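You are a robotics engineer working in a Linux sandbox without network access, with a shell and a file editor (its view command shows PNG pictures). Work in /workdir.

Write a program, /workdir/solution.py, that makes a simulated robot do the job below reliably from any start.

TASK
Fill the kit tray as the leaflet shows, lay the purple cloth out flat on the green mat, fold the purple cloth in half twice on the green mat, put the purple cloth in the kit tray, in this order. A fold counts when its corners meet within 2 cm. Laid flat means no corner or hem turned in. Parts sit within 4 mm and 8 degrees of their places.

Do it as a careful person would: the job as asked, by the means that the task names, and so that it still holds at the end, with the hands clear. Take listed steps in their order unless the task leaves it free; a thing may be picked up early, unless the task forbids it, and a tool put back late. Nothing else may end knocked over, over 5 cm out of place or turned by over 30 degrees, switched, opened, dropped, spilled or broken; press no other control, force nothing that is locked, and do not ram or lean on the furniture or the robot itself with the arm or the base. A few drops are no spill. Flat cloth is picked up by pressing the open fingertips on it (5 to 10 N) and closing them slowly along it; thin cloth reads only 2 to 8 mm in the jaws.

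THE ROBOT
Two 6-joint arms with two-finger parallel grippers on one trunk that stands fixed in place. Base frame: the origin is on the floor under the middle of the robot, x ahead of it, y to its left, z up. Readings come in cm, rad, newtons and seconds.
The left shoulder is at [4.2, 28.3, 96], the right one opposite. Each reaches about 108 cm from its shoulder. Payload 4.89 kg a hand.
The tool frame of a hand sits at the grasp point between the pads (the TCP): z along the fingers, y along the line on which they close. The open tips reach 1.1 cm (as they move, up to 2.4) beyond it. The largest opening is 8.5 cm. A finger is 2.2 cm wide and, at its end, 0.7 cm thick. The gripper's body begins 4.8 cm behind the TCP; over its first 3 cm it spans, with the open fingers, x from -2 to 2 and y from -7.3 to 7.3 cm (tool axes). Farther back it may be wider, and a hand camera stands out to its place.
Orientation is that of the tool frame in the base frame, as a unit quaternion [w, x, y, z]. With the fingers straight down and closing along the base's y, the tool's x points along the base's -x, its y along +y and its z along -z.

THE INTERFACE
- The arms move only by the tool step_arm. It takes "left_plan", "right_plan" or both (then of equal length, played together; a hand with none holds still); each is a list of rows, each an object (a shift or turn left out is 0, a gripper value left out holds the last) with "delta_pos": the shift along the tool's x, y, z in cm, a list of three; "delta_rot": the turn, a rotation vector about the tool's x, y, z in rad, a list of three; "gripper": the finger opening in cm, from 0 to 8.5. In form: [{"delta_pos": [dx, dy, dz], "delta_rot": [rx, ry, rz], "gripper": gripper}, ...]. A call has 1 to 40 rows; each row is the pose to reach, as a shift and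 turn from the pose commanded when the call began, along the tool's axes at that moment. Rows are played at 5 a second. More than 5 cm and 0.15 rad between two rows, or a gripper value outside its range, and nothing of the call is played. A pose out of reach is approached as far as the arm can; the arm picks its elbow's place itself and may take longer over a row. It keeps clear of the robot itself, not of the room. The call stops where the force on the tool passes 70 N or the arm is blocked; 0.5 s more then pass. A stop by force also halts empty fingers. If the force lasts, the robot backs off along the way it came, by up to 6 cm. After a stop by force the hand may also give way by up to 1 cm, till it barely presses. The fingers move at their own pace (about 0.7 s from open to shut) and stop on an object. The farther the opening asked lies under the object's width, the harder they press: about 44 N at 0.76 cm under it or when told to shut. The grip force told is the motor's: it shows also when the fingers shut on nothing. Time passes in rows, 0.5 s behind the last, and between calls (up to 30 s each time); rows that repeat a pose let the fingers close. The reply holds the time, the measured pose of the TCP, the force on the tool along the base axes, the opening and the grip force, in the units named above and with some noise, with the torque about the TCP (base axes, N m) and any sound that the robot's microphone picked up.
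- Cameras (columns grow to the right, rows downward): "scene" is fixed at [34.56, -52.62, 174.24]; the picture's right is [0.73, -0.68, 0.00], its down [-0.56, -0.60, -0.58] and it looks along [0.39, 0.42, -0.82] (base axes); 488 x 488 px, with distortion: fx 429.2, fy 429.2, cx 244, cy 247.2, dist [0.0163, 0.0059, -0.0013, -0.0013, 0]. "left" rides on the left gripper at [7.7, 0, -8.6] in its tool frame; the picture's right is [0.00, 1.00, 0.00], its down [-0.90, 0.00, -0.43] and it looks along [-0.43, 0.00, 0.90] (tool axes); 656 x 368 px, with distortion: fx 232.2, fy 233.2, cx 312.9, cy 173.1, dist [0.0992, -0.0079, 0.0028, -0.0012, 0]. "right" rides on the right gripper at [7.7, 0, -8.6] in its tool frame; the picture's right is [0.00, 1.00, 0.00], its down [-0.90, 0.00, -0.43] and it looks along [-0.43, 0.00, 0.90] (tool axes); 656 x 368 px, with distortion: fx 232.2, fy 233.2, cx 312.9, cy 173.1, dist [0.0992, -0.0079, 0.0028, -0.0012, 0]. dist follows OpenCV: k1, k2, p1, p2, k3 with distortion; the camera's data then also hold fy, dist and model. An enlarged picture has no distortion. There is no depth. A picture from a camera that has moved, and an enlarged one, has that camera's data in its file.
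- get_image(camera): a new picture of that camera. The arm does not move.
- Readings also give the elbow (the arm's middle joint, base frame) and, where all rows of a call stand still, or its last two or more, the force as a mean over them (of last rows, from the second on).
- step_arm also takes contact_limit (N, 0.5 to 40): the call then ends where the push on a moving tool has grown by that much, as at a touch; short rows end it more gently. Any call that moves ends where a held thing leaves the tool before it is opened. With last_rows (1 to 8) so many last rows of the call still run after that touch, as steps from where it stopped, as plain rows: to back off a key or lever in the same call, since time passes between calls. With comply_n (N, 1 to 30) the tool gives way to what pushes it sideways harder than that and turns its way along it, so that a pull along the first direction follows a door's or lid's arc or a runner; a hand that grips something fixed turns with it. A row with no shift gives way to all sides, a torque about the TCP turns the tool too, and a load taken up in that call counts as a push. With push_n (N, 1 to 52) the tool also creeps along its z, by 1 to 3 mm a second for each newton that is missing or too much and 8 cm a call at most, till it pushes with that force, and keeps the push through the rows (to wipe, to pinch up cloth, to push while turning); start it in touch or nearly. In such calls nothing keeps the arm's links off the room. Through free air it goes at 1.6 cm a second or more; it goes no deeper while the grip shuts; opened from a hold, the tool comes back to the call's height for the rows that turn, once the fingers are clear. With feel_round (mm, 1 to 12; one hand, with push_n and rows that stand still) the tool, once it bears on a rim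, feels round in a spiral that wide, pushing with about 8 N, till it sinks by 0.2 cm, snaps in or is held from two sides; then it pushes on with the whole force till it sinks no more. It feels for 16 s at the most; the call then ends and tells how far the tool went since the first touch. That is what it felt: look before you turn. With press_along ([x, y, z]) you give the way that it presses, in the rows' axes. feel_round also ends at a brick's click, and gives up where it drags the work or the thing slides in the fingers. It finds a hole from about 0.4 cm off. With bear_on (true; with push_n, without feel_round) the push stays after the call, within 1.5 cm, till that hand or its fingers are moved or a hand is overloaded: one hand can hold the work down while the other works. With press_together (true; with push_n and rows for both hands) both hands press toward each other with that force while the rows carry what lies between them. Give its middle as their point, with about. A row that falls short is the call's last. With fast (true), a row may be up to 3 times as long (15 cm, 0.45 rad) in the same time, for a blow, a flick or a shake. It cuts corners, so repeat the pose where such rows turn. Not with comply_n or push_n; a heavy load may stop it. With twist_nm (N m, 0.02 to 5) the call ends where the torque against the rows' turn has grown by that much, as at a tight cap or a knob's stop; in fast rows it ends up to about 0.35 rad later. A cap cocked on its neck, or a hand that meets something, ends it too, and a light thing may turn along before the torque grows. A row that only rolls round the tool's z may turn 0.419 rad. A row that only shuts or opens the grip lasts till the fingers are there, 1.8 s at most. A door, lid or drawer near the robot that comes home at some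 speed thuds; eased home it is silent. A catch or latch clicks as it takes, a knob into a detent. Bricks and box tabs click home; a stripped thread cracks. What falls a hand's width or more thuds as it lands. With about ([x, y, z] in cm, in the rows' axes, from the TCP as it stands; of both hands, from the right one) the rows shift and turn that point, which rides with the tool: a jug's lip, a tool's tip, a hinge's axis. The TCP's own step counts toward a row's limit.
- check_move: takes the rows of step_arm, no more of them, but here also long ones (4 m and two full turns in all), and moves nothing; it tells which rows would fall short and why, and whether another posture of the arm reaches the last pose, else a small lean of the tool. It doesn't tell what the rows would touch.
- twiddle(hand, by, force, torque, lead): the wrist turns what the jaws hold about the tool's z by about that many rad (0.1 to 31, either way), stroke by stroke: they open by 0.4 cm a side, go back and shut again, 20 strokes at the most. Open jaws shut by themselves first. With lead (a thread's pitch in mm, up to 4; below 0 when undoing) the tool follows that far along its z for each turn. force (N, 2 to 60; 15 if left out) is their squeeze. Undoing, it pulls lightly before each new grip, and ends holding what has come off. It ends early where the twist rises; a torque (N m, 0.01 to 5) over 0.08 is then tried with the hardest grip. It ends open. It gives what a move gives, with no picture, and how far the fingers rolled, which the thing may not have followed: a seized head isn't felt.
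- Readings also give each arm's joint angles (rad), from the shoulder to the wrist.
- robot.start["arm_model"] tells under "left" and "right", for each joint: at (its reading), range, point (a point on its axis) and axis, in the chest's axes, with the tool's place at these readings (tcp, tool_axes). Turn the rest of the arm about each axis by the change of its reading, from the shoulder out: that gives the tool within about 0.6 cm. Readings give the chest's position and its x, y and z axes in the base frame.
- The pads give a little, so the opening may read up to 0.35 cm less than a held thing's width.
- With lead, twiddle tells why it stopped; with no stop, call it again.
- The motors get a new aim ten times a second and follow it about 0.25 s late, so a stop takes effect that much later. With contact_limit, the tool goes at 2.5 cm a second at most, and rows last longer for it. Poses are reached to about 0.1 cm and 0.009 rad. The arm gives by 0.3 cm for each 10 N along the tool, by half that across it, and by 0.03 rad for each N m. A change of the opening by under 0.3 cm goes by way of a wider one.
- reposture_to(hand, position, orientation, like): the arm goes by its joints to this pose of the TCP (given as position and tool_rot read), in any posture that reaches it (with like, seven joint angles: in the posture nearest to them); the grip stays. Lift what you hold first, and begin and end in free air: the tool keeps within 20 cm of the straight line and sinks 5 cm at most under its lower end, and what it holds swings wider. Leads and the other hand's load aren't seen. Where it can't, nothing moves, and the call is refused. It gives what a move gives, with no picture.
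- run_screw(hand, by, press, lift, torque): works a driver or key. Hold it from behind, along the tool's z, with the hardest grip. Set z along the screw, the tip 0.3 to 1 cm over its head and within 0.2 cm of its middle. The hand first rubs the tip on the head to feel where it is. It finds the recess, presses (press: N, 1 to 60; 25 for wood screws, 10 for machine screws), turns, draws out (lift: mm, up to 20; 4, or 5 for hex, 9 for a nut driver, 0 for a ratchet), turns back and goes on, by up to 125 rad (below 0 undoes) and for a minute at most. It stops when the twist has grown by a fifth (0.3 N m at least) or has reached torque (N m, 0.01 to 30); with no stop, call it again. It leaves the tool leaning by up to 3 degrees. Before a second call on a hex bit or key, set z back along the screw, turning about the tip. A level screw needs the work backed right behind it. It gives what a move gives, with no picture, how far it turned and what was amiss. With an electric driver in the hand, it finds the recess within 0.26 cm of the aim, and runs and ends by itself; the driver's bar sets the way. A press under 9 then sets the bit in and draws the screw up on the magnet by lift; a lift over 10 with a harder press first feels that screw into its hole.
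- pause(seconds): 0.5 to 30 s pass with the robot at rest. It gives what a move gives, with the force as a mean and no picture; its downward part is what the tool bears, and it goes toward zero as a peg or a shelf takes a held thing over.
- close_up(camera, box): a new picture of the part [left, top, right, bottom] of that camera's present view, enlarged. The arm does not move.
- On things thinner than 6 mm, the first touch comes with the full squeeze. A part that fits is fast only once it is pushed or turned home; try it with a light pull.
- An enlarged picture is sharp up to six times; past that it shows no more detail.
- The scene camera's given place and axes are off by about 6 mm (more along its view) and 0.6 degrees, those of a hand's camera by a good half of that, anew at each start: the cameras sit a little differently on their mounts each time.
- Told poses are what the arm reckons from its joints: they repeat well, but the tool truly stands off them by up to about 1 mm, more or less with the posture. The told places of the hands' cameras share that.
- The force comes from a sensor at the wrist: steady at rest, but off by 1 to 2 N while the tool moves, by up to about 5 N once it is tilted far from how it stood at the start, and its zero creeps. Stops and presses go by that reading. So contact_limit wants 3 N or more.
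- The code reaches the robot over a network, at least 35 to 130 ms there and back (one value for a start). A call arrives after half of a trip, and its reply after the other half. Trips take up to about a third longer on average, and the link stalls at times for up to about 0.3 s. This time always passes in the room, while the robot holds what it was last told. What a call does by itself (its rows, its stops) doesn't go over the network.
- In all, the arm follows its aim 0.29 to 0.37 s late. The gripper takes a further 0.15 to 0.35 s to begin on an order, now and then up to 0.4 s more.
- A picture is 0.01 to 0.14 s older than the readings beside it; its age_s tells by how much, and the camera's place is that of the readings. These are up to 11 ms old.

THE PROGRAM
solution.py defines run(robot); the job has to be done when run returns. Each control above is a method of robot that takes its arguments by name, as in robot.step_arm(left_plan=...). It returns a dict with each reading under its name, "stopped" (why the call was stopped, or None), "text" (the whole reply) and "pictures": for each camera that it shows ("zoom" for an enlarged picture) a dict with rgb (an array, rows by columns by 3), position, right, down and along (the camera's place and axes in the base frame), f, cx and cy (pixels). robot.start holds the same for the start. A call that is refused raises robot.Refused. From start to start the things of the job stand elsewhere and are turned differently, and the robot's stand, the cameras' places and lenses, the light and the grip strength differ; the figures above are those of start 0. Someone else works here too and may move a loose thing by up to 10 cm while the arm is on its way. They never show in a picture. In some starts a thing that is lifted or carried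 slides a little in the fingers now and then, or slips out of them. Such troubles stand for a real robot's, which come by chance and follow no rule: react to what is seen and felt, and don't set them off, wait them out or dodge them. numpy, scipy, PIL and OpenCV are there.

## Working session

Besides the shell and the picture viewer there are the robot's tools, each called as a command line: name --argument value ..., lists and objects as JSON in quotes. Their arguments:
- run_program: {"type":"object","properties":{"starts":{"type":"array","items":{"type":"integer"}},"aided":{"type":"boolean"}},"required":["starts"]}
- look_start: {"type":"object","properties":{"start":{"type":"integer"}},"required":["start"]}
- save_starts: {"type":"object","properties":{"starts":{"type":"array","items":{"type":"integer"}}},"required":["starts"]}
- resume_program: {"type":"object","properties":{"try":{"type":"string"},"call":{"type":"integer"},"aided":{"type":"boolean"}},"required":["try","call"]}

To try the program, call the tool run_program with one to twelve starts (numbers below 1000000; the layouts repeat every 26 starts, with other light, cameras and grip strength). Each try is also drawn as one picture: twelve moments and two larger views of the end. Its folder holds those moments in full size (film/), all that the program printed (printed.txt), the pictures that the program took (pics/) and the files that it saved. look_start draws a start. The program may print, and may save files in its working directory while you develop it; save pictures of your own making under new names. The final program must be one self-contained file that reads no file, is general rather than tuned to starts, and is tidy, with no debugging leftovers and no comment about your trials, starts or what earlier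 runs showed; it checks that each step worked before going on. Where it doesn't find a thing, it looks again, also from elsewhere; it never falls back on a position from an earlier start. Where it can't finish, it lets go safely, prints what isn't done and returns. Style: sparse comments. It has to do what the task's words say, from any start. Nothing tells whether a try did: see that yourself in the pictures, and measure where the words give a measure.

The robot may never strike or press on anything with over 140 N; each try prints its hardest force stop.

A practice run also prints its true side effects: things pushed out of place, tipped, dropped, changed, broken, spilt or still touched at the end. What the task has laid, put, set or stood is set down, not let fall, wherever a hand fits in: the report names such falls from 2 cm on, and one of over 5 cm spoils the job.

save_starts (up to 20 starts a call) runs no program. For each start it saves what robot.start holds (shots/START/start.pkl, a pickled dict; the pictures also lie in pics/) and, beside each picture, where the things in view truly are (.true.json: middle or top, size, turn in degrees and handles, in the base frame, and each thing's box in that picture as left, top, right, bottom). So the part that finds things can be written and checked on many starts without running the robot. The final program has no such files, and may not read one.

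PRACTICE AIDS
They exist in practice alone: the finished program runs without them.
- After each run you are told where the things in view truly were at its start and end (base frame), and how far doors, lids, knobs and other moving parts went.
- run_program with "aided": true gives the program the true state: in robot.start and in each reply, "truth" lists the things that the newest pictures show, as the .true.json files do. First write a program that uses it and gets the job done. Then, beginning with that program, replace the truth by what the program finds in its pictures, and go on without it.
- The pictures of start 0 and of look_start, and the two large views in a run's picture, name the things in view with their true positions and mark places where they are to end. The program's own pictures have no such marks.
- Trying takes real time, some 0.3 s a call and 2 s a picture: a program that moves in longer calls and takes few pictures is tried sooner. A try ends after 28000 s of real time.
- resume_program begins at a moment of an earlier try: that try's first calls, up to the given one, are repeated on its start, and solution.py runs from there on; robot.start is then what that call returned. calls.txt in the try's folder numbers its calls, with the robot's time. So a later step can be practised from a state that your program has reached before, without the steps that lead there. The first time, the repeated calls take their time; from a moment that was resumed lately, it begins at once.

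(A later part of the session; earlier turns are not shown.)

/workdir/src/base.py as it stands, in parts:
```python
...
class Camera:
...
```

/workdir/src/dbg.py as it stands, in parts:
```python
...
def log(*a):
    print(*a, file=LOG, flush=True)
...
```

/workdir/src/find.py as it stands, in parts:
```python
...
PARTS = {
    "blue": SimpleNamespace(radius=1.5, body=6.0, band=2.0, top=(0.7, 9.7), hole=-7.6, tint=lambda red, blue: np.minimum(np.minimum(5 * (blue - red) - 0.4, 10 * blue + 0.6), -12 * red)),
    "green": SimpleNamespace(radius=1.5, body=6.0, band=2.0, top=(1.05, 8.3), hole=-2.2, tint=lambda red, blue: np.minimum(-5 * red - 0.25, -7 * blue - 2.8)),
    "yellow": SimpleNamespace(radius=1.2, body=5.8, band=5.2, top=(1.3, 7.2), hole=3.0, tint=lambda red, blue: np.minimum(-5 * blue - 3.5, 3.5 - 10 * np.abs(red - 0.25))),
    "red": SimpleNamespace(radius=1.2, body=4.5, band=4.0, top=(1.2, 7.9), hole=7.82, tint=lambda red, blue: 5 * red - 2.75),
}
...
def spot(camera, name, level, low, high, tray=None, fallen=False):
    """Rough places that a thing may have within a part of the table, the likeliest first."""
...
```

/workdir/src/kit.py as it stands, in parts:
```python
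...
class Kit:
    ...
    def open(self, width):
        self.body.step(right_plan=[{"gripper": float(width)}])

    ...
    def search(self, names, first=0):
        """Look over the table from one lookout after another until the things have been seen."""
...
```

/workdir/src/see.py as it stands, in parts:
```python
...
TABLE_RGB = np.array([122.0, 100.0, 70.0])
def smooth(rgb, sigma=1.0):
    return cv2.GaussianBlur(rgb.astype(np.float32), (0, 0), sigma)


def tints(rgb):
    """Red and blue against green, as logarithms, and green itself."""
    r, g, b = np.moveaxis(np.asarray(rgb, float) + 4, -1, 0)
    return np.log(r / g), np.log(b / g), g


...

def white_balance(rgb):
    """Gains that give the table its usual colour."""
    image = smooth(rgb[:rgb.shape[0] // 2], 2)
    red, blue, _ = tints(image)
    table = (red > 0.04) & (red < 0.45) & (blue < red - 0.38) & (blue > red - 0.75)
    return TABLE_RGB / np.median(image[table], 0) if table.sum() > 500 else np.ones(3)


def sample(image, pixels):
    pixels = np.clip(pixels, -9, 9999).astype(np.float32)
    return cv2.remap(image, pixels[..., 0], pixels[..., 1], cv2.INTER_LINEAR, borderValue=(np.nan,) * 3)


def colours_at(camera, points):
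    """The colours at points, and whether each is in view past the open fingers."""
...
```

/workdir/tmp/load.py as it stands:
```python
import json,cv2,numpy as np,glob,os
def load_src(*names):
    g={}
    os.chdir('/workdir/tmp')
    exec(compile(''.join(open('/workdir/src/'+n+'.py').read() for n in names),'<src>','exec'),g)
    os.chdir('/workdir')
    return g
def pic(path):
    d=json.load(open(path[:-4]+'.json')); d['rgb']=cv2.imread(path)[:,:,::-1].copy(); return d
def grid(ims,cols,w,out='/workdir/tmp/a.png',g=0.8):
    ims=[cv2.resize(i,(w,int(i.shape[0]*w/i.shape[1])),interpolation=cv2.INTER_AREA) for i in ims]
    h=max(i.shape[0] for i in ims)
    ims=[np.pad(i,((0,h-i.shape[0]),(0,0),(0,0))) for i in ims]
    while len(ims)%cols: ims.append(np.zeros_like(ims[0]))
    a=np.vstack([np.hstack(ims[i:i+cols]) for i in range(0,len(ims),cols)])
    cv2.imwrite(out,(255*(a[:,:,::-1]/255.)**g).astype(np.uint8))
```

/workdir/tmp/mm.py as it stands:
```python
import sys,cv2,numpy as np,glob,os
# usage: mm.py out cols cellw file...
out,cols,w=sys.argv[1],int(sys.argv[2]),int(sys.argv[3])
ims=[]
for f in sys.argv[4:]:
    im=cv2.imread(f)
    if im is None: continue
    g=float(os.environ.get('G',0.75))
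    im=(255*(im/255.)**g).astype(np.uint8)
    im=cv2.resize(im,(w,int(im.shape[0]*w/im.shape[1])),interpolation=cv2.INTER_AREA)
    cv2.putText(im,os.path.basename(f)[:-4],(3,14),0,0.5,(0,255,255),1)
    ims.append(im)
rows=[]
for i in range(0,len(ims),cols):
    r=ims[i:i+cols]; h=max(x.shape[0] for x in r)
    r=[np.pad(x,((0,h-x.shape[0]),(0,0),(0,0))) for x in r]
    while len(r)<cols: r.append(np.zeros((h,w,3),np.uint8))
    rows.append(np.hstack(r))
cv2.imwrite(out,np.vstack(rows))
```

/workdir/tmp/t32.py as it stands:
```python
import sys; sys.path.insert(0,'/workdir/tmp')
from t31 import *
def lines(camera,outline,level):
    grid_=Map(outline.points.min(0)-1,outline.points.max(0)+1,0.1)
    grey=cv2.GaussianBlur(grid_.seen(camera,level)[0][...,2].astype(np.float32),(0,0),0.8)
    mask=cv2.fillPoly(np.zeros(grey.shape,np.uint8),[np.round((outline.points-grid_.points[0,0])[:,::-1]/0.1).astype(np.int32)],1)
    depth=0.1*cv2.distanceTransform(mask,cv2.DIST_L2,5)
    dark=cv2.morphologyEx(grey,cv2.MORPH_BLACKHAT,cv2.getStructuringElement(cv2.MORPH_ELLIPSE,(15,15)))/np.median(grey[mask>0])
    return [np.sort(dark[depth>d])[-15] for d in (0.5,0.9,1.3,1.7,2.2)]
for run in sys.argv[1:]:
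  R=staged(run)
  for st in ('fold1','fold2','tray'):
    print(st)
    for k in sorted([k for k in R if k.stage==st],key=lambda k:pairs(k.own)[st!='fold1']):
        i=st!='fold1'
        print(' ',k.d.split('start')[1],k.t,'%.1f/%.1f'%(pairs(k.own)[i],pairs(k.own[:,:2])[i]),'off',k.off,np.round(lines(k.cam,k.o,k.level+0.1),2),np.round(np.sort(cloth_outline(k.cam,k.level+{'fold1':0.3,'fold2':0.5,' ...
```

```bash
cd /workdir; P=runs/061_start57/pics; G=1 python3 tmp/mm.py tmp/m.png 3 540 $P/002_left.png $P/003_right.png $P/007_left.png $P/023_right.png $P/040_right.png $P/042_right.png $P/045_right.png $P/047_right.png $P/000_right.png
cat > tmp/t34.py <<'EOF'
import sys; sys.path.insert(0,'/workdir/tmp')
from load import *
g=load_src('base','dbg','see','find'); globals().update(g)
for d in sorted(glob.glob('runs/06[1]_start*'))+sorted(glob.glob('runs/058_start*')):
    s=d
    for f in ('002_left','003_right'):
        c=Camera(pic(f'{d}/pics/{f}.png'))
        image = smooth(c.rgb[:c.rgb.shape[0] // 2], 2)
        red, blue, _ = tints(image)
        table = (red > 0.04) & (red < 0.45) & (blue < red - 0.38) & (blue > red - 0.75)
        s+=f' {np.round(white_balance(c.rgb),2)} {table.sum()}'
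    print(s)
EOF
python3 tmp/t34.py
```

```text
runs/061_start57 [1.02 1.   0.95] 33817 [2.21 1.94 2.13] 4802
runs/061_start59 [1.34 1.34 1.33] 39950 [1.57 1.46 1.39] 33993
runs/061_start60 [1.32 1.32 1.39] 26554 [1.32 1.35 1.43] 42016
runs/061_start62 [1.55 1.54 1.61] 35263 [1.43 1.42 1.53] 37858
runs/061_start64 [0.99 1.07 1.19] 27040 [0.95 1.01 1.1 ] 31285
runs/061_start66 [1.07 1.07 1.06] 24962 [1.18 1.21 1.24] 45312
runs/061_start69 [1.03 1.03 1.02] 31713 [1.01 1.06 1.1 ] 42162
runs/061_start71 [1.08 1.09 1.11] 31663 [1.33 1.35 1.39] 45601
runs/061_start72 [1.19 1.2  1.18] 33779 [1.27 1.31 1.38] 46557
runs/061_start74 [1.15 1.17 1.2 ] 37289 [1.28 1.29 1.31] 44534
runs/061_start76 [1.13 1.18 1.26] 31113 [1.36 1.43 1.53] 29378
runs/061_start77 [1.32 1.32 1.31] 28755 [1.48 1.49 1.51] 30769
runs/058_start27 [1.21 1.25 1.33] 33856 [1.12 1.21 1.33] 51183
runs/058_start28 [1.11 1.18 1.27] 41136 [0.85 0.91 0.98] 38794
runs/058_start29 [1.11 1.12 1.17] 32264 [1.14 1.17 1.21] 48607
runs/058_start30 [1.02 1.1  1.2 ] 31588 [1.06 1.03 1.11] 41522
runs/058_start32 [1.1  1.11 1.11] 30824 [1.13 1.12 1.17] 47942
runs/058_start35 [1.09 1.1  1.1 ] 21755 [1.13 1.14 1.19] 38871
runs/058_start37 [1.09 1.05 1.  ] 29545 [1.69 1.65 1.6 ] 39745
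runs/058_start39 [1.3  1.23 1.19] 31580 [1.27 1.17 1.14] 25095
runs/058_start41 [1.32 1.27 1.3 ] 40383 [1.37 1.35 1.36] 38833
runs/058_start42 [1.38 1.45 1.66] 33802 [1.24 1.32 1.48] 34199
runs/058_start44 [1.28 1.32 1.35] 37146 [1.2  1.21 1.18] 39462
runs/058_start47 [1.27 1.25 1.25] 40340 [1.34 1.33 1.31] 38711
```

View /workdir/tmp/m.png

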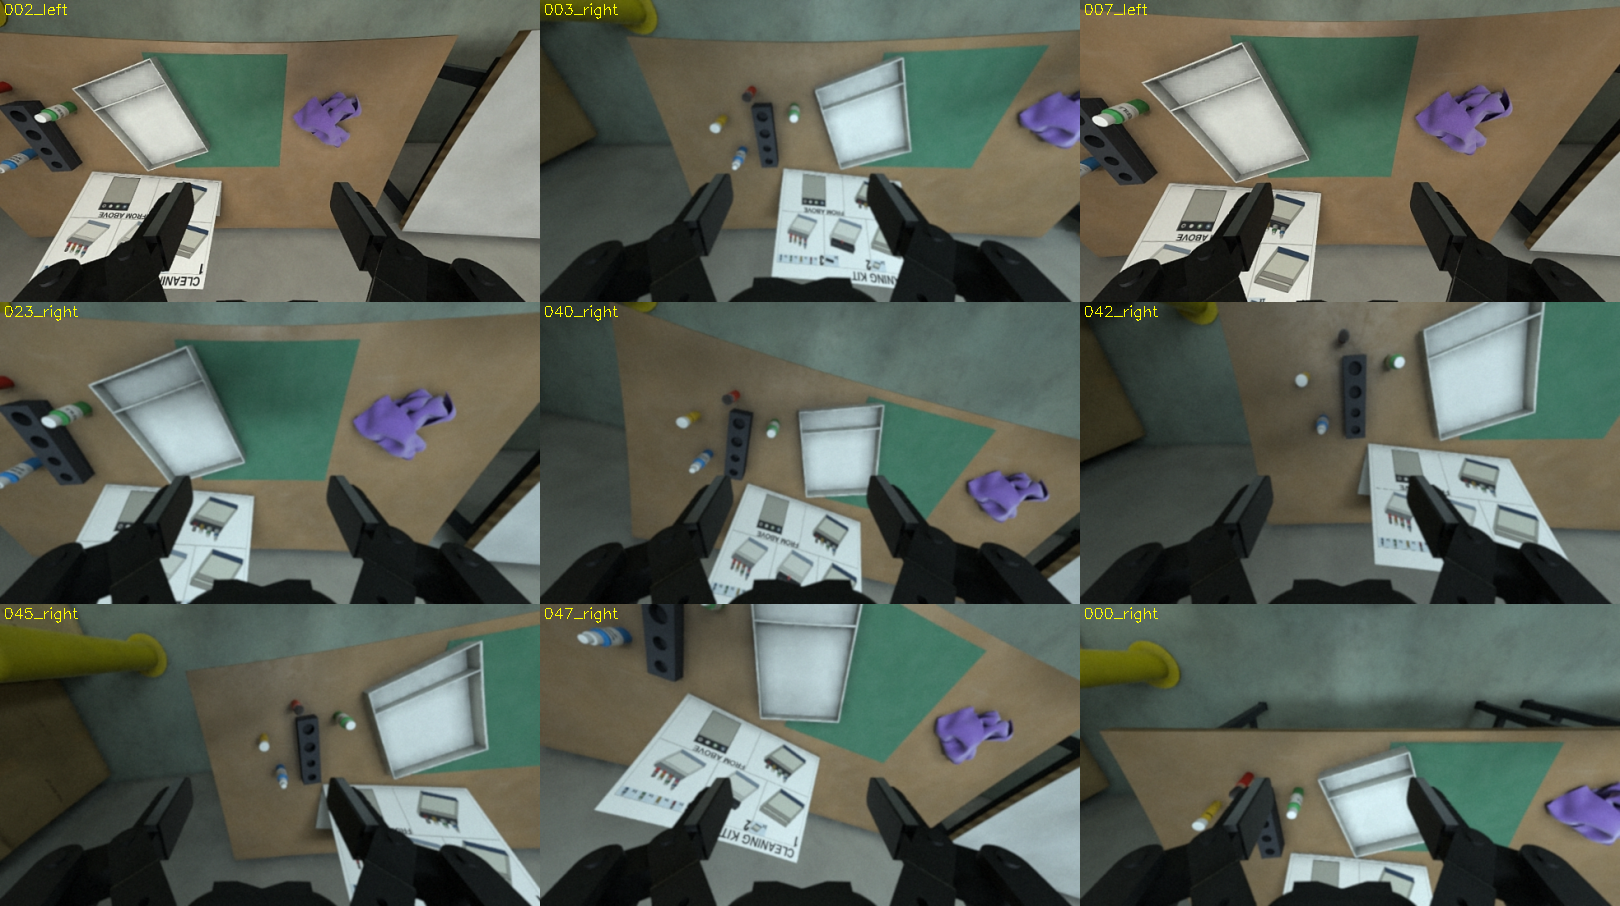

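```bash
cd /workdir; cat > tmp/t35.py <<'EOF'
import sys; sys.path.insert(0,'/workdir/tmp')
from load import *
g=load_src('base','dbg','see','find'); globals().update(g)
def wb(rgb):
    image = smooth(rgb[:rgb.shape[0] // 2], 2)
    red, blue, green = tints(image)
    warm = (red > -0.15) & (red < 0.55) & (red - blue > 0.22) & (red - blue < 0.95) & (green > 25)
    counts, reds, blues = np.histogram2d(red[warm], blue[warm], 60, [[-0.2, 0.6], [-0.8, 0.0]])
    i, j = np.unravel_index(smooth(counts, 2).argmax(), counts.shape)
    table = warm & (np.hypot(red - reds[i], blue - blues[j]) < 0.1)
    return (TABLE_RGB / np.median(image[table], 0) if table.sum() > 500 else np.ones(3)), table.sum(), reds[i], blues[j]
seen=set(); rows=[]
for d in sorted(glob.glob('runs/0*_start*')):
    st=d.split('start')[1]
    if st in seen or not os.path.exists(d+'/pics/003_right.png') or not os.path.exists(d+'/pics/002_left.png'): continue
    for f in ('002_left','003_right'):
        c=Camera(pic(f'{d}/pics/{f}.png'))
        if abs(c.position[2]-128)>4: break
        seen.add(st)
        a=white_balance(c.rgb); b,n,r,bl=wb(c.rgb); rows.append((r,bl,n,np.abs(np.log(a/b)).max()))
        if np.abs(np.log(a/b)).max()>0.05 or n<22000: print(d,f,np.round(a,2),np.round(b,2),n,round(r,2),round(bl,2))
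rows=np.array(rows); print(len(rows),rows.min(0),rows.max(0),(rows[:,0]-rows[:,1]).min(),(rows[:,0]-rows[:,1]).max(), rows.std(0))
EOF
python3 tmp/t35.py; ls shots | wc -l
```

```text
runs/030_start14 002_left [1.2  1.23 1.23] [1.2  1.24 1.25] 20931 0.21 -0.37
runs/030_start22 003_right [1.01 1.07 1.17] [1.3  1.08 0.97] 36261 0.0 -0.25
runs/030_start9 002_left [1.12 1.09 1.06] [1.12 1.08 1.06] 20792 0.16 -0.33
runs/035_start24 003_right [1.55 1.47 1.49] [1.48 1.4  1.39] 22896 0.15 -0.36
runs/058_start28 003_right [0.85 0.91 0.98] [1.08 0.92 0.82] 37381 0.03 -0.27
runs/058_start30 002_left [1.02 1.1  1.2 ] [1.18 1.   0.92] 40347 0.03 -0.28
runs/058_start35 002_left [1.09 1.1  1.1 ] [1.09 1.1  1.11] 18577 0.2 -0.37
runs/058_start42 002_left [1.38 1.45 1.66] [1.55 1.26 1.19] 42150 -0.01 -0.29
runs/058_start42 003_right [1.24 1.32 1.48] [1.44 1.17 1.11] 35477 -0.01 -0.29
runs/061_start57 003_right [2.21 1.94 2.13] [1.18 1.04 0.92] 34038 0.07 -0.24
runs/061_start59 003_right [1.57 1.46 1.39] [1.43 1.33 1.26] 37383 0.12 -0.31
runs/061_start64 002_left [0.99 1.07 1.19] [1.14 0.95 0.87] 49812 0.01 -0.27
runs/061_start64 003_right [0.95 1.01 1.1 ] [1.08 0.88 0.79] 32475 -0.01 -0.25
runs/061_start76 002_left [1.13 1.18 1.26] [1.17 0.95 0.86] 37594 -0.01 -0.25
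runs/061_start76 003_right [1.36 1.43 1.53] [1.46 1.2  1.09] 31147 0.0 -0.24
100 [-1.33333333e-02 -4.40000000e-01  1.85770000e+04  1.75712220e-03] [ 2.66666667e-01 -2.40000000e-01  4.98120000e+04  8.38629338e-01] 0.23999999999999996 0.6933333333333334 [6.15410974e-02 4.56459807e-02 5.99607909e+03 1.17039236e-01]
26
```

```bash
cd /workdir; python3 - <<'EOF'
s=open('tmp/t35.py').read()
s=s.replace("image = smooth(rgb[:rgb.shape[0] // 2], 2)","height, width = rgb.shape[:2]\n    image = smooth(rgb[height // 4:height * 6 // 10, width // 6:-width // 6], 2)").replace("n<22000","n<9000")
open('tmp/t35.py','w').write(s)
EOF
python3 tmp/t35.py; P=runs/061_start76/pics; G=1 python3 tmp/mm.py tmp/m.png 2 600 $P/002_left.png $P/003_right.png runs/058_start42/pics/002_left.png runs/030_start9/pics/003_right.png
```

```text
runs/030_start1 002_left [1.13 1.1  1.08] [1.19 1.17 1.14] 18364 0.16 -0.32
runs/030_start1 003_right [1.07 1.08 1.08] [1.15 1.16 1.16] 24993 0.19 -0.35
runs/030_start14 002_left [1.2  1.23 1.23] [1.21 1.25 1.3 ] 16716 0.21 -0.37
runs/030_start22 002_left [1.08 1.12 1.16] [1.   1.04 1.1 ] 18339 0.23 -0.39
runs/030_start3 002_left [1.25 1.2  1.18] [1.11 1.05 1.03] 20612 0.15 -0.33
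runs/030_start9 002_left [1.12 1.09 1.06] [1.06 1.04 1.01] 16435 0.16 -0.33
runs/034_start0 003_right [1.38 1.36 1.41] [1.43 1.42 1.48] 18438 0.19 -0.39
runs/034_start16 002_left [1.28 1.27 1.21] [1.07 1.09 1.1 ] 20505 0.2 -0.36
runs/034_start2 002_left [1.06 1.1  1.13] [1.17 1.24 1.28] 19966 0.23 -0.37
runs/034_start2 003_right [1.1  1.08 1.1 ] [1.25 1.23 1.27] 22752 0.17 -0.37
runs/034_start4 002_left [1.2  1.17 1.18] [1.14 1.12 1.14] 19018 0.17 -0.36
runs/035_start11 002_left [1.07 1.1  1.17] [1.2  1.25 1.33] 18446 0.21 -0.4
runs/035_start11 003_right [0.99 1.   1.02] [1.08 1.09 1.12] 24603 0.19 -0.37
runs/035_start6 002_left [1.27 1.25 1.23] [1.21 1.19 1.19] 18918 0.17 -0.33
runs/038_start12 003_right [1.31 1.33 1.43] [1.4  1.42 1.53] 20557 0.2 -0.41
runs/038_start15 002_left [1.15 1.13 1.06] [1.09 1.08 1.  ] 20610 0.17 -0.28
runs/038_start15 003_right [1.13 1.12 1.08] [1.03 1.04 1.01] 22994 0.2 -0.32
runs/038_start21 002_left [1.15 1.25 1.34] [1.21 1.32 1.43] 21672 0.27 -0.41
runs/038_start21 003_right [1.36 1.39 1.45] [1.43 1.48 1.58] 23835 0.21 -0.4
runs/042_start10 002_left [1.4  1.46 1.57] [1.3  1.35 1.43] 19199 0.23 -0.4
runs/058_start28 003_right [0.85 0.91 0.98] [0.87 0.95 1.04] 22925 0.28 -0.43
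runs/058_start29 002_left [1.11 1.12 1.17] [0.98 1.   1.03] 20588 0.21 -0.4
runs/058_start29 003_right [1.14 1.17 1.21] [1.07 1.1  1.14] 25757 0.21 -0.39
runs/058_start30 002_left [1.02 1.1  1.2 ] [0.82 0.9  1.02] 19554 0.28 -0.45
runs/058_start37 003_right [1.69 1.65 1.6 ] [1.6  1.57 1.55] 24373 0.16 -0.32
runs/058_start39 002_left [1.3  1.23 1.19] [1.17 1.11 1.05] 20665 0.13 -0.31
runs/058_start39 003_right [1.27 1.17 1.14] [1.18 1.08 1.03] 26261 0.09 -0.29
runs/058_start41 002_left [1.32 1.27 1.3 ] [1.25 1.22 1.23] 20608 0.16 -0.36
runs/058_start42 003_right [1.24 1.32 1.48] [1.28 1.37 1.57] 22941 0.24 -0.47
runs/058_start47 002_left [1.27 1.25 1.25] [1.33 1.32 1.33] 21517 0.17 -0.35
runs/058_start47 003_right [1.34 1.33 1.31] [1.39 1.39 1.38] 24333 0.17 -0.33
runs/061_start57 002_left [1.02 1.   0.95] [0.92 0.91 0.87] 20805 0.17 -0.31
runs/061_start57 003_right [2.21 1.94 2.13] [1.19 1.05 0.93] 21268 0.07 -0.24
runs/061_start59 003_right [1.57 1.46 1.39] [1.65 1.54 1.48] 21317 0.12 -0.31
runs/061_start62 002_left [1.55 1.54 1.61] [1.35 1.36 1.45] 18910 0.19 -0.4
runs/061_start66 002_left [1.07 1.07 1.06] [0.98 1.01 1.03] 17076 0.2 -0.37
runs/061_start71 002_left [1.08 1.09 1.11] [1.01 1.02 1.03] 20491 0.2 -0.36
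runs/061_start74 003_right [1.28 1.29 1.31] [1.21 1.23 1.26] 25608 0.2 -0.37
runs/061_start76 003_right [1.36 1.43 1.53] [1.38 1.49 1.63] 16711 0.25 -0.41
100 [ 6.66666667e-02 -4.80000000e-01  1.60290000e+04  2.68082226e-03] [ 2.80000000e-01 -2.40000000e-01  2.62610000e+04  8.31073836e-01] 0.30666666666666664 0.7333333333333334 [3.83749919e-02 4.28020768e-02 2.60108938e+03 8.72260519e-02]
```

View /workdir/tmp/m.png

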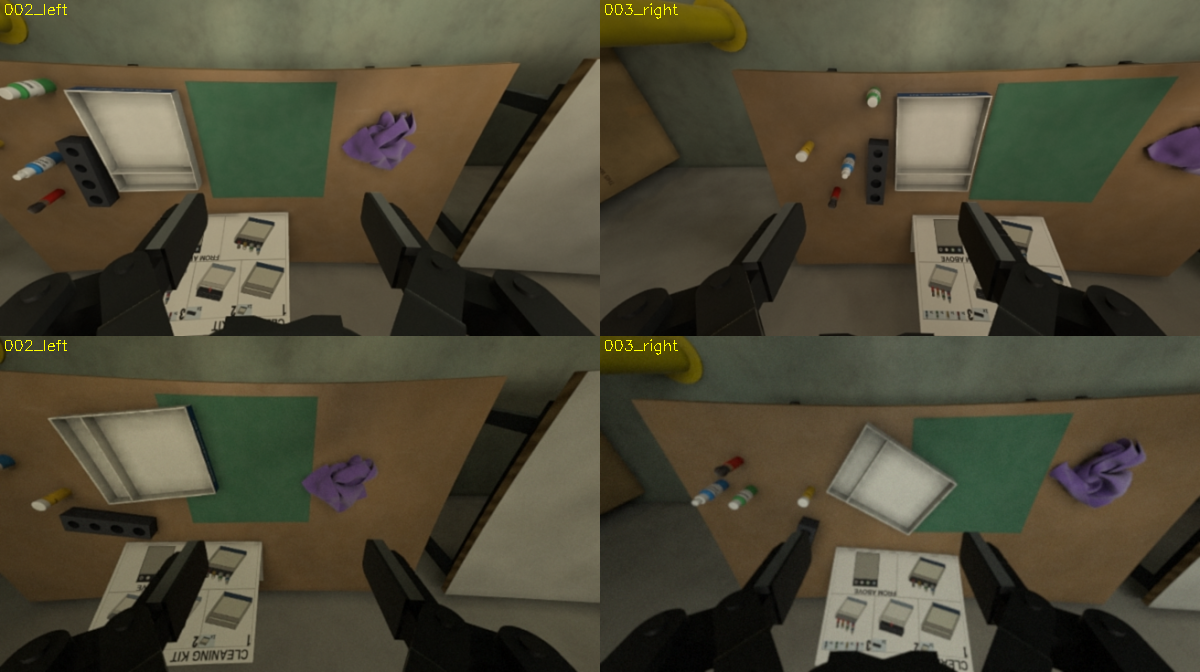

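```bash
cd /workdir; python3 - <<'EOF'
p='src/see.py'; s=open(p).read()
a=s.index('def white_balance(rgb):'); b=s.index('def sample(')
new='''def white_balance(rgb):
    """Gains that give the table, the commonest warm colour straight below, its usual colour."""
    height, width = rgb.shape[:2]
    image = smooth(rgb[:height // 2], 2)
    red, blue, _ = tints(image)
    below = np.s_[height // 4:, width // 6:-width // 6]
    warm = (red[below] > -0.1) & (red[below] - blue[below] > 0.2)
    counts, reds, blues = np.histogram2d(red[below][warm], blue[below][warm], 60, [[-0.2, 0.6], [-0.8, 0.0]])
    i, j = np.unravel_index(smooth(counts, 2).argmax(), counts.shape)
    table = np.hypot(red - reds[i], blue - blues[j]) < 0.1
    return TABLE_RGB / np.median(image[table], 0) if table.sum() > 500 else np.ones(3)


'''
open('tmp/old_wb.py','w').write(s[a:b].replace('white_balance','old_wb'))
open(p,'w').write(s[:a]+new+s[b:])
EOF
cat > tmp/t35.py <<'EOF'
import sys; sys.path.insert(0,'/workdir/tmp')
from load import *
g=load_src('base','dbg','see','find'); globals().update(g); exec(open('tmp/old_wb.py').read())
seen=set(); n=0
for d in sorted(glob.glob('runs/0*_start*')):
    st=d.split('start')[1]
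    if st in seen or not os.path.exists(d+'/pics/003_right.png') or not os.path.exists(d+'/pics/002_left.png'): continue
    for f in ('002_left','003_right'):
        c=Camera(pic(f'{d}/pics/{f}.png'))
        if abs(c.position[2]-128)>4: break
        seen.add(st); n+=1
        a=old_wb(c.rgb); b=white_balance(c.rgb)
        if np.abs(np.log(a/b)).max()>0.04: print(d,f,np.round(a,2),np.round(b,2))
print(n)
d='runs/061_start57/pics/'
gains=white_balance(Camera(pic(d+'003_right.png')).rgb)
for f in ('040','042','045','047'):
    c=Camera(pic(d+f+'_right.png'),gains)
    print(f,[(n,[(np.round(p.foot[:2]).tolist(),round(float(p.score),2)) for p in spot(c,n,74,[61,-73],[116,36])]) for n in ('tray','block',*PARTS)])
EOF
python3 tmp/t35.py
```

```text
runs/030_start3 002_left [1.25 1.2  1.18] [1.21 1.14 1.1 ]
runs/035_start24 003_right [1.55 1.47 1.49] [1.48 1.4  1.39]
runs/037_start7 003_right [1.28 1.26 1.21] [1.24 1.21 1.16]
runs/038_start21 002_left [1.15 1.25 1.34] [1.05 0.88 0.76]
runs/058_start30 002_left [1.02 1.1  1.2 ] [1.06 0.91 0.82]
runs/061_start57 003_right [2.21 1.94 2.13] [1.18 1.04 0.91]
runs/061_start59 003_right [1.57 1.46 1.39] [1.43 1.34 1.26]
runs/061_start76 002_left [1.13 1.18 1.26] [1.06 0.86 0.77]
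100
040 [('tray', [([82.0, -8.0], 0.82)]), ('block', [([86.0, -38.0], 0.88)]), ('blue', [([92.0, -46.0], 1.0)]), ('green', []), ('yellow', [([81.0, -50.0], 0.93)]), ('red', [([73.0, -41.0], 0.99)])]
042 [('tray', [([82.0, -8.0], 0.88)]), ('block', [([87.0, -38.0], 0.99)]), ('blue', [([92.0, -46.0], 0.83)]), ('green', [([78.0, -29.0], 0.61)]), ('yellow', []), ('red', [])]
045 [('tray', [([82.0, -8.0], 0.9)]), ('block', [([86.0, -38.0], 0.88)]), ('blue', [([92.0, -46.0], 1.0)]), ('green', [([78.0, -29.0], 0.77)]), ('yellow', [([81.0, -50.0], 0.85)]), ('red', [([73.0, -40.0], 0.74)])]
047 [('tray', [([82.0, -8.0], 0.82)]), ('block', [([87.0, -37.0], 0.65)]), ('blue', [([92.0, -46.0], 1.0)]), ('green', []), ('yellow', []), ('red', [])]
```

```bash
cd /workdir; python3 tmp/t31.py 061; python3 tmp/t32.py 061; grep -h "folded" runs/061_start{59,62,64,69,74}/log.txt
```

```text
38
fold1
  74 590 0.7/0.6 off 0.38 [0.06 0.06 0.06 0.06 0.06] [14.7 14.9 29.7 29.8]
  77 491 0.7/0.7 off 0.47 [0.06 0.06 0.06 0.06 0.06] [14.7 15.  29.6 29.7]
  60 532 0.8/0.7 off 0.52 [0.06 0.06 0.06 0.06 0.06] [14.8 15.1 29.4 30. ]
  76 629 1.0/1.0 off 0.21 [0.06 0.06 0.06 0.06 0.06] [14.9 14.9 29.5 29.7]
  71 1223 1.1/1.1 off 0.61 [0.06 0.06 0.06 0.06 0.06] [14.7 14.8 29.5 29.8]
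  72 499 1.5/0.9 off 0.31 [0.1  0.07 0.06 0.06 0.05] [14.6 15.  29.6 29.8]
  62 679 1.5/1.5 off 0.26 [0.06 0.06 0.06 0.05 0.05] [14.7 14.8 29.7 29.7]
  66 603 1.7/0.9 off 0.49 [0.06 0.06 0.05 0.05 0.05] [14.7 14.9 29.7 29.8]
  59 846 1.9/0.8 off 0.56 [0.06 0.06 0.06 0.06 0.06] [14.8 15.  29.5 29.7]
  64 1138 2.7/2.7 off 0.42 [0.18 0.16 0.06 0.06 0.06] [14.6 14.9 29.7 29.9]
  69 497 2.9/2.8 off 0.93 [0.08 0.06 0.06 0.06 0.05] [14.5 14.8 29.7 30.6]
fold2
  59 918 1.2/0.5 off 0.26 [0.06 0.06 0.06 0.05 0.05] [14.5 14.7 14.9 15. ]
  74 660 1.3/0.6 off 0.24 [0.06 0.06 0.06 0.06 0.06] [14.7 14.7 14.9 15.1]
  66 670 1.5/1.4 off 0.42 [0.07 0.07 0.06 0.06 0.06] [14.5 14.5 14.6 15. ]
  72 564 1.7/0.9 off 0.24 [0.06 0.06 0.06 0.05 0.05] [14.7 14.7 14.9 15. ]
  60 612 1.8/0.8 off 0.26 [0.06 0.06 0.06 0.06 0.05] [14.6 14.7 15.  15. ]
  62 750 1.8/1.8 off 0.2 [0.13 0.05 0.05 0.05 0.05] [14.6 14.7 14.9 14.9]
  76 699 2.0/1.4 off 0.32 [0.17 0.14 0.06 0.06 0.06] [14.6 14.9 15.1 15.3]
  77 558 2.1/1.0 off 0.25 [0.05 0.05 0.05 0.05 0.05] [14.5 14.7 14.7 15. ]
  71 1294 2.4/1.7 off 0.53 [0.08 0.07 0.05 0.05 0.05] [14.6 14.6 14.7 15.1]
tray
  71 1356 1.1/1.0 off 0.23 [0.26 0.06 0.06 0.06 0.06] [14.7 14.8 15.  15.1]
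  71 1388 1.1/1.0 off 0.27 [0.27 0.08 0.05 0.05 0.05] [14.7 14.8 15.  15.2]
  66 730 1.2/0.9 off 0.37 [0.06 0.05 0.05 0.05 0.05] [14.6 14.7 14.9 15.2]
  66 760 1.2/0.9 off 0.36 [0.07 0.05 0.05 0.05 0.05] [14.6 14.9 15.  15.2]
  77 645 1.2/1.2 off 0.35 [0.07 0.06 0.06 0.06 0.06] [14.8 14.9 15.  15.3]
  77 615 1.3/1.2 off 0.35 [0.07 0.06 0.06 0.06 0.06] [14.7 14.9 15.  15.2]
  59 974 1.8/1.7 off 0.59 [0.13 0.06 0.06 0.06 0.06] [14.6 14.8 14.9 15. ]
  59 1004 1.8/1.7 off 0.59 [0.11 0.06 0.06 0.06 0.05] [14.7 14.9 14.9 15. ]
  76 782 1.9/1.6 off 0.26 [0.12 0.09 0.06 0.06 0.06] [14.6 14.8 14.8 14.9]
  76 755 1.9/1.6 off 0.25 [0.13 0.09 0.07 0.07 0.07] [14.6 14.9 14.9 14.9]
  72 618 1.9/1.8 off 0.37 [0.13 0.06 0.06 0.06 0.06] [14.7 14.8 14.9 15.1]
  72 647 1.9/1.8 off 0.38 [0.13 0.07 0.07 0.07 0.06] [14.8 14.9 15.  15.1]
  60 667 2.0/1.5 off 0.26 [0.14 0.09 0.05 0.05 0.04] [14.7 14.8 14.9 15. ]
  60 698 2.0/1.5 off 0.26 [0.13 0.07 0.05 0.05 0.05] [14.8 15.  15.  15. ]
  74 715 2.3/1.6 off 0.68 [0.16 0.07 0.06 0.06 0.05] [14.7 14.8 14.9 15. ]
  74 746 2.3/1.6 off 0.64 [0.13 0.06 0.05 0.05 0.05] [14.7 14.9 15.  15.1]
  62 805 2.6/2.6 off 0.32 [0.06 0.06 0.05 0.05 0.05] [14.5 14.7 15.  15. ]
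  62 832 2.7/2.7 off 0.31 [0.06 0.06 0.06 0.06 0.06] [14.5 14.7 15.  15. ]
   folded 1 0.56 [0.05 0.26 0.03 0.22] 0.06
   folded 2 0.25 [-0.24 -0.05  0.17  0.22] 0.06
   folded 2 0.59 [-0.11  0.11  0.19  0.24] 0.06
   folded 2 0.58 [-0.07  0.19  0.25  0.3 ] 0.06
   folded 1 0.29 [-0.    0.04  0.16  0.29] 0.06
   folded 2 0.19 [-0.1  -0.06  0.14  0.19] 0.05
   folded 2 0.32 [-0.23 -0.01  0.27  0.29] 0.06
   folded 2 0.31 [-0.17  0.03  0.26  0.33] 0.06
   folded 1 0.42 [-0.15  0.17  0.22  0.39] 0.16
   folded 1 0.95 [-0.23  0.1   0.26  1.09] 0.06
   folded 1 0.4 [0.06 0.08 0.28 0.32] 0.06
   folded 2 0.24 [-0.09 -0.02  0.17  0.33] 0.06
   folded 2 0.65 [0.   0.1  0.2  0.33] 0.07
   folded 2 0.65 [0.03 0.22 0.27 0.41] 0.06
```

```bash
cd /workdir; python3 - <<'EOF'
p='src/see.py'; s=open(p).read()
a=s.index('    below = np.s_'); b=s.index('    i, j = np.unravel')
s=s[:a]+'''    below = [tint[height // 4:, width // 6:-width // 6].ravel() for tint in (red, blue)]
    counts, reds, blues = np.histogram2d(*below, 60, [[-0.1, 0.6], [-0.8, 0.0]], weights=np.clip(below[0] - below[1] - 0.2, 0, 0.3))
'''+s[b:]
open(p,'w').write(s)
EOF
python3 tmp/t35.py | head -8
cat > tmp/t36.py <<'EOF'
import sys,re,glob,numpy as np
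# corners in the frame of the strip, ordered by height on the mat after fold 2
for run in sys.argv[1:]:
 for d in sorted(glob.glob('/workdir/runs/%s_start*'%run),key=lambda d:int(d.split('start')[1])):
    L=open(d+'/log.txt').read().splitlines(); 
    for i,l in enumerate(L):
        if '] stowed' not in l: continue
        def corners(l): return np.array(eval(re.search(r'(\[\[[^\]]*\], \[[^\]]*\], \[[^\]]*\], \[[^\]]*\]\])',l)[1]))
        j=max(k for k in range(i) if '] brushed' in L[k]); t=max(k for k in range(i) if '] turned' in L[k])
        strip=corners(L[t]); far=np.argsort(-strip[:,0])[:2]; near=np.argsort(-strip[:,0])[2:]
        on=corners(L[j]); 
        order=list(far[np.argsort(strip[far,2])])+list(near[np.argsort(-strip[near,2])])
        yaw=np.radians(float(re.search(r'stowed (\S+)',l)[1]))
        tray=corners(next(x for x in L[i:] if 'in tray' in x))
        way=-np.array([np.cos(yaw-np.pi/2),np.sin(yaw-np.pi/2)]); side=np.array([way[1],-way[0]])
        f=lambda c:' '.join('(%4.1f %4.1f %3.1f)'%tuple(v) for v in c)
        loc=lambda c,M:np.column_stack([(c[order,:2]-c[:,:2].mean(0))@M,c[order,2]-c[:,2].min()])
        s=strip[order]; 
        print(d.split('start')[1],'strip far %4.1f %4.1f near %4.1f %4.1f'%(*(s[1]-s[0])[:2],*(s[2]-s[3])[:2]),'mat',f(loc(on,np.eye(2))),'| tray',f(loc(tray,np.column_stack([way,side]))))
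EOF
python3 tmp/t36.py 061
```

```text
runs/030_start3 002_left [1.25 1.2  1.18] [1.22 1.14 1.11]
runs/035_start24 003_right [1.55 1.47 1.49] [1.48 1.4  1.39]
runs/037_start7 003_right [1.28 1.26 1.21] [1.24 1.21 1.16]
runs/061_start57 003_right [2.21 1.94 2.13] [1.18 1.04 0.92]
runs/061_start59 003_right [1.57 1.46 1.39] [1.43 1.34 1.26]
100
040 [('tray', [([82.0, -8.0], 0.82)]), ('block', [([86.0, -38.0], 0.88)]), ('blue', [([92.0, -46.0], 1.0)]), ('green', []), ('yellow', [([81.0, -50.0], 0.93)]), ('red', [([73.0, -41.0], 0.99)])]
042 [('tray', [([82.0, -8.0], 0.88)]), ('block', [([87.0, -38.0], 0.99)]), ('blue', [([92.0, -46.0], 0.83)]), ('green', [([78.0, -29.0], 0.61)]), ('yellow', []), ('red', [])]
59 strip far -0.1 -0.1 near  0.8 -0.1 mat (-0.0 -0.0 0.0) (-0.1 -0.2 0.1) ( 0.1  0.1 0.2) ( 0.1  0.2 1.2) | tray ( 0.6  0.4 0.6) ( 0.2 -0.1 0.5) (-0.0  0.3 0.1) (-0.8 -0.5 0.0)
60 strip far  0.0  0.0 near  0.4 -0.8 mat (-0.0 -0.4 0.0) ( 0.1 -0.3 0.2) ( 0.2  0.1 1.1) (-0.1  0.4 1.6) | tray ( 0.5  0.4 1.3) ( 0.4 -0.2 0.8) (-0.1  0.1 0.0) (-0.8 -0.3 0.0)
62 strip far -0.3 -0.3 near  0.8  1.3 mat ( 0.4 -0.2 0.0) ( 0.2 -0.5 0.2) (-0.8  1.0 0.5) ( 0.3 -0.3 0.8) | tray ( 0.8 -0.2 0.6) ( 0.6 -0.3 0.0) (-1.5  1.0 0.2) ( 0.1 -0.4 0.0)
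66 strip far -0.9  0.0 near  0.1 -0.2 mat (-0.2 -0.0 0.0) (-0.6 -0.4 0.7) ( 0.7  0.2 0.2) ( 0.2  0.2 0.7) | tray ( 0.2  0.0 1.0) (-0.3 -0.2 0.2) ( 0.5  0.2 0.2) (-0.4 -0.0 0.0)
71 strip far  0.3 -0.7 near  0.5 -0.7 mat (-0.1 -0.5 0.0) ( 0.1 -0.8 0.2) ( 0.3  0.5 1.4) (-0.2  0.9 1.8) | tray ( 0.1  0.2 0.6) ( 0.1 -0.6 0.5) ( 0.3  0.4 0.0) (-0.6 -0.0 0.0)
72 strip far -0.2 -0.3 near  0.9 -0.3 mat ( 0.3  0.2 0.0) ( 0.1 -0.0 0.0) ( 0.1 -0.1 0.2) (-0.6 -0.0 1.4) | tray ( 0.6  0.5 0.6) ( 0.5  0.2 0.6) (-0.2 -0.1 0.6) (-0.9 -0.5 0.0)
74 strip far  0.3  0.2 near  0.7 -0.3 mat (-0.1 -0.3 0.0) (-0.0  0.0 0.6) ( 0.2  0.2 0.8) (-0.0  0.1 1.2) | tray ( 0.3  0.6 1.7) ( 0.4  0.0 0.1) ( 0.0  0.1 0.0) (-0.7 -0.7 0.0)
76 strip far -0.1 -0.9 near  0.2 -0.5 mat ( 0.0  0.3 0.0) ( 0.1 -0.5 0.1) ( 0.4 -0.5 0.2) (-0.5  0.6 1.6) | tray ( 0.5  0.8 1.0) ( 0.4 -0.2 0.5) ( 0.1 -0.4 0.3) (-0.8 -0.2 0.0)
77 strip far -0.2 -0.4 near  0.6 -0.5 mat ( 0.1 -0.1 0.0) ( 0.1 -0.4 0.2) ( 0.1  0.2 1.5) (-0.3  0.5 2.0) | tray ( 0.3  0.3 0.3) ( 0.3 -0.0 0.1) ( 0.0  0.1 0.0) (-0.7 -0.4 0.0)
```

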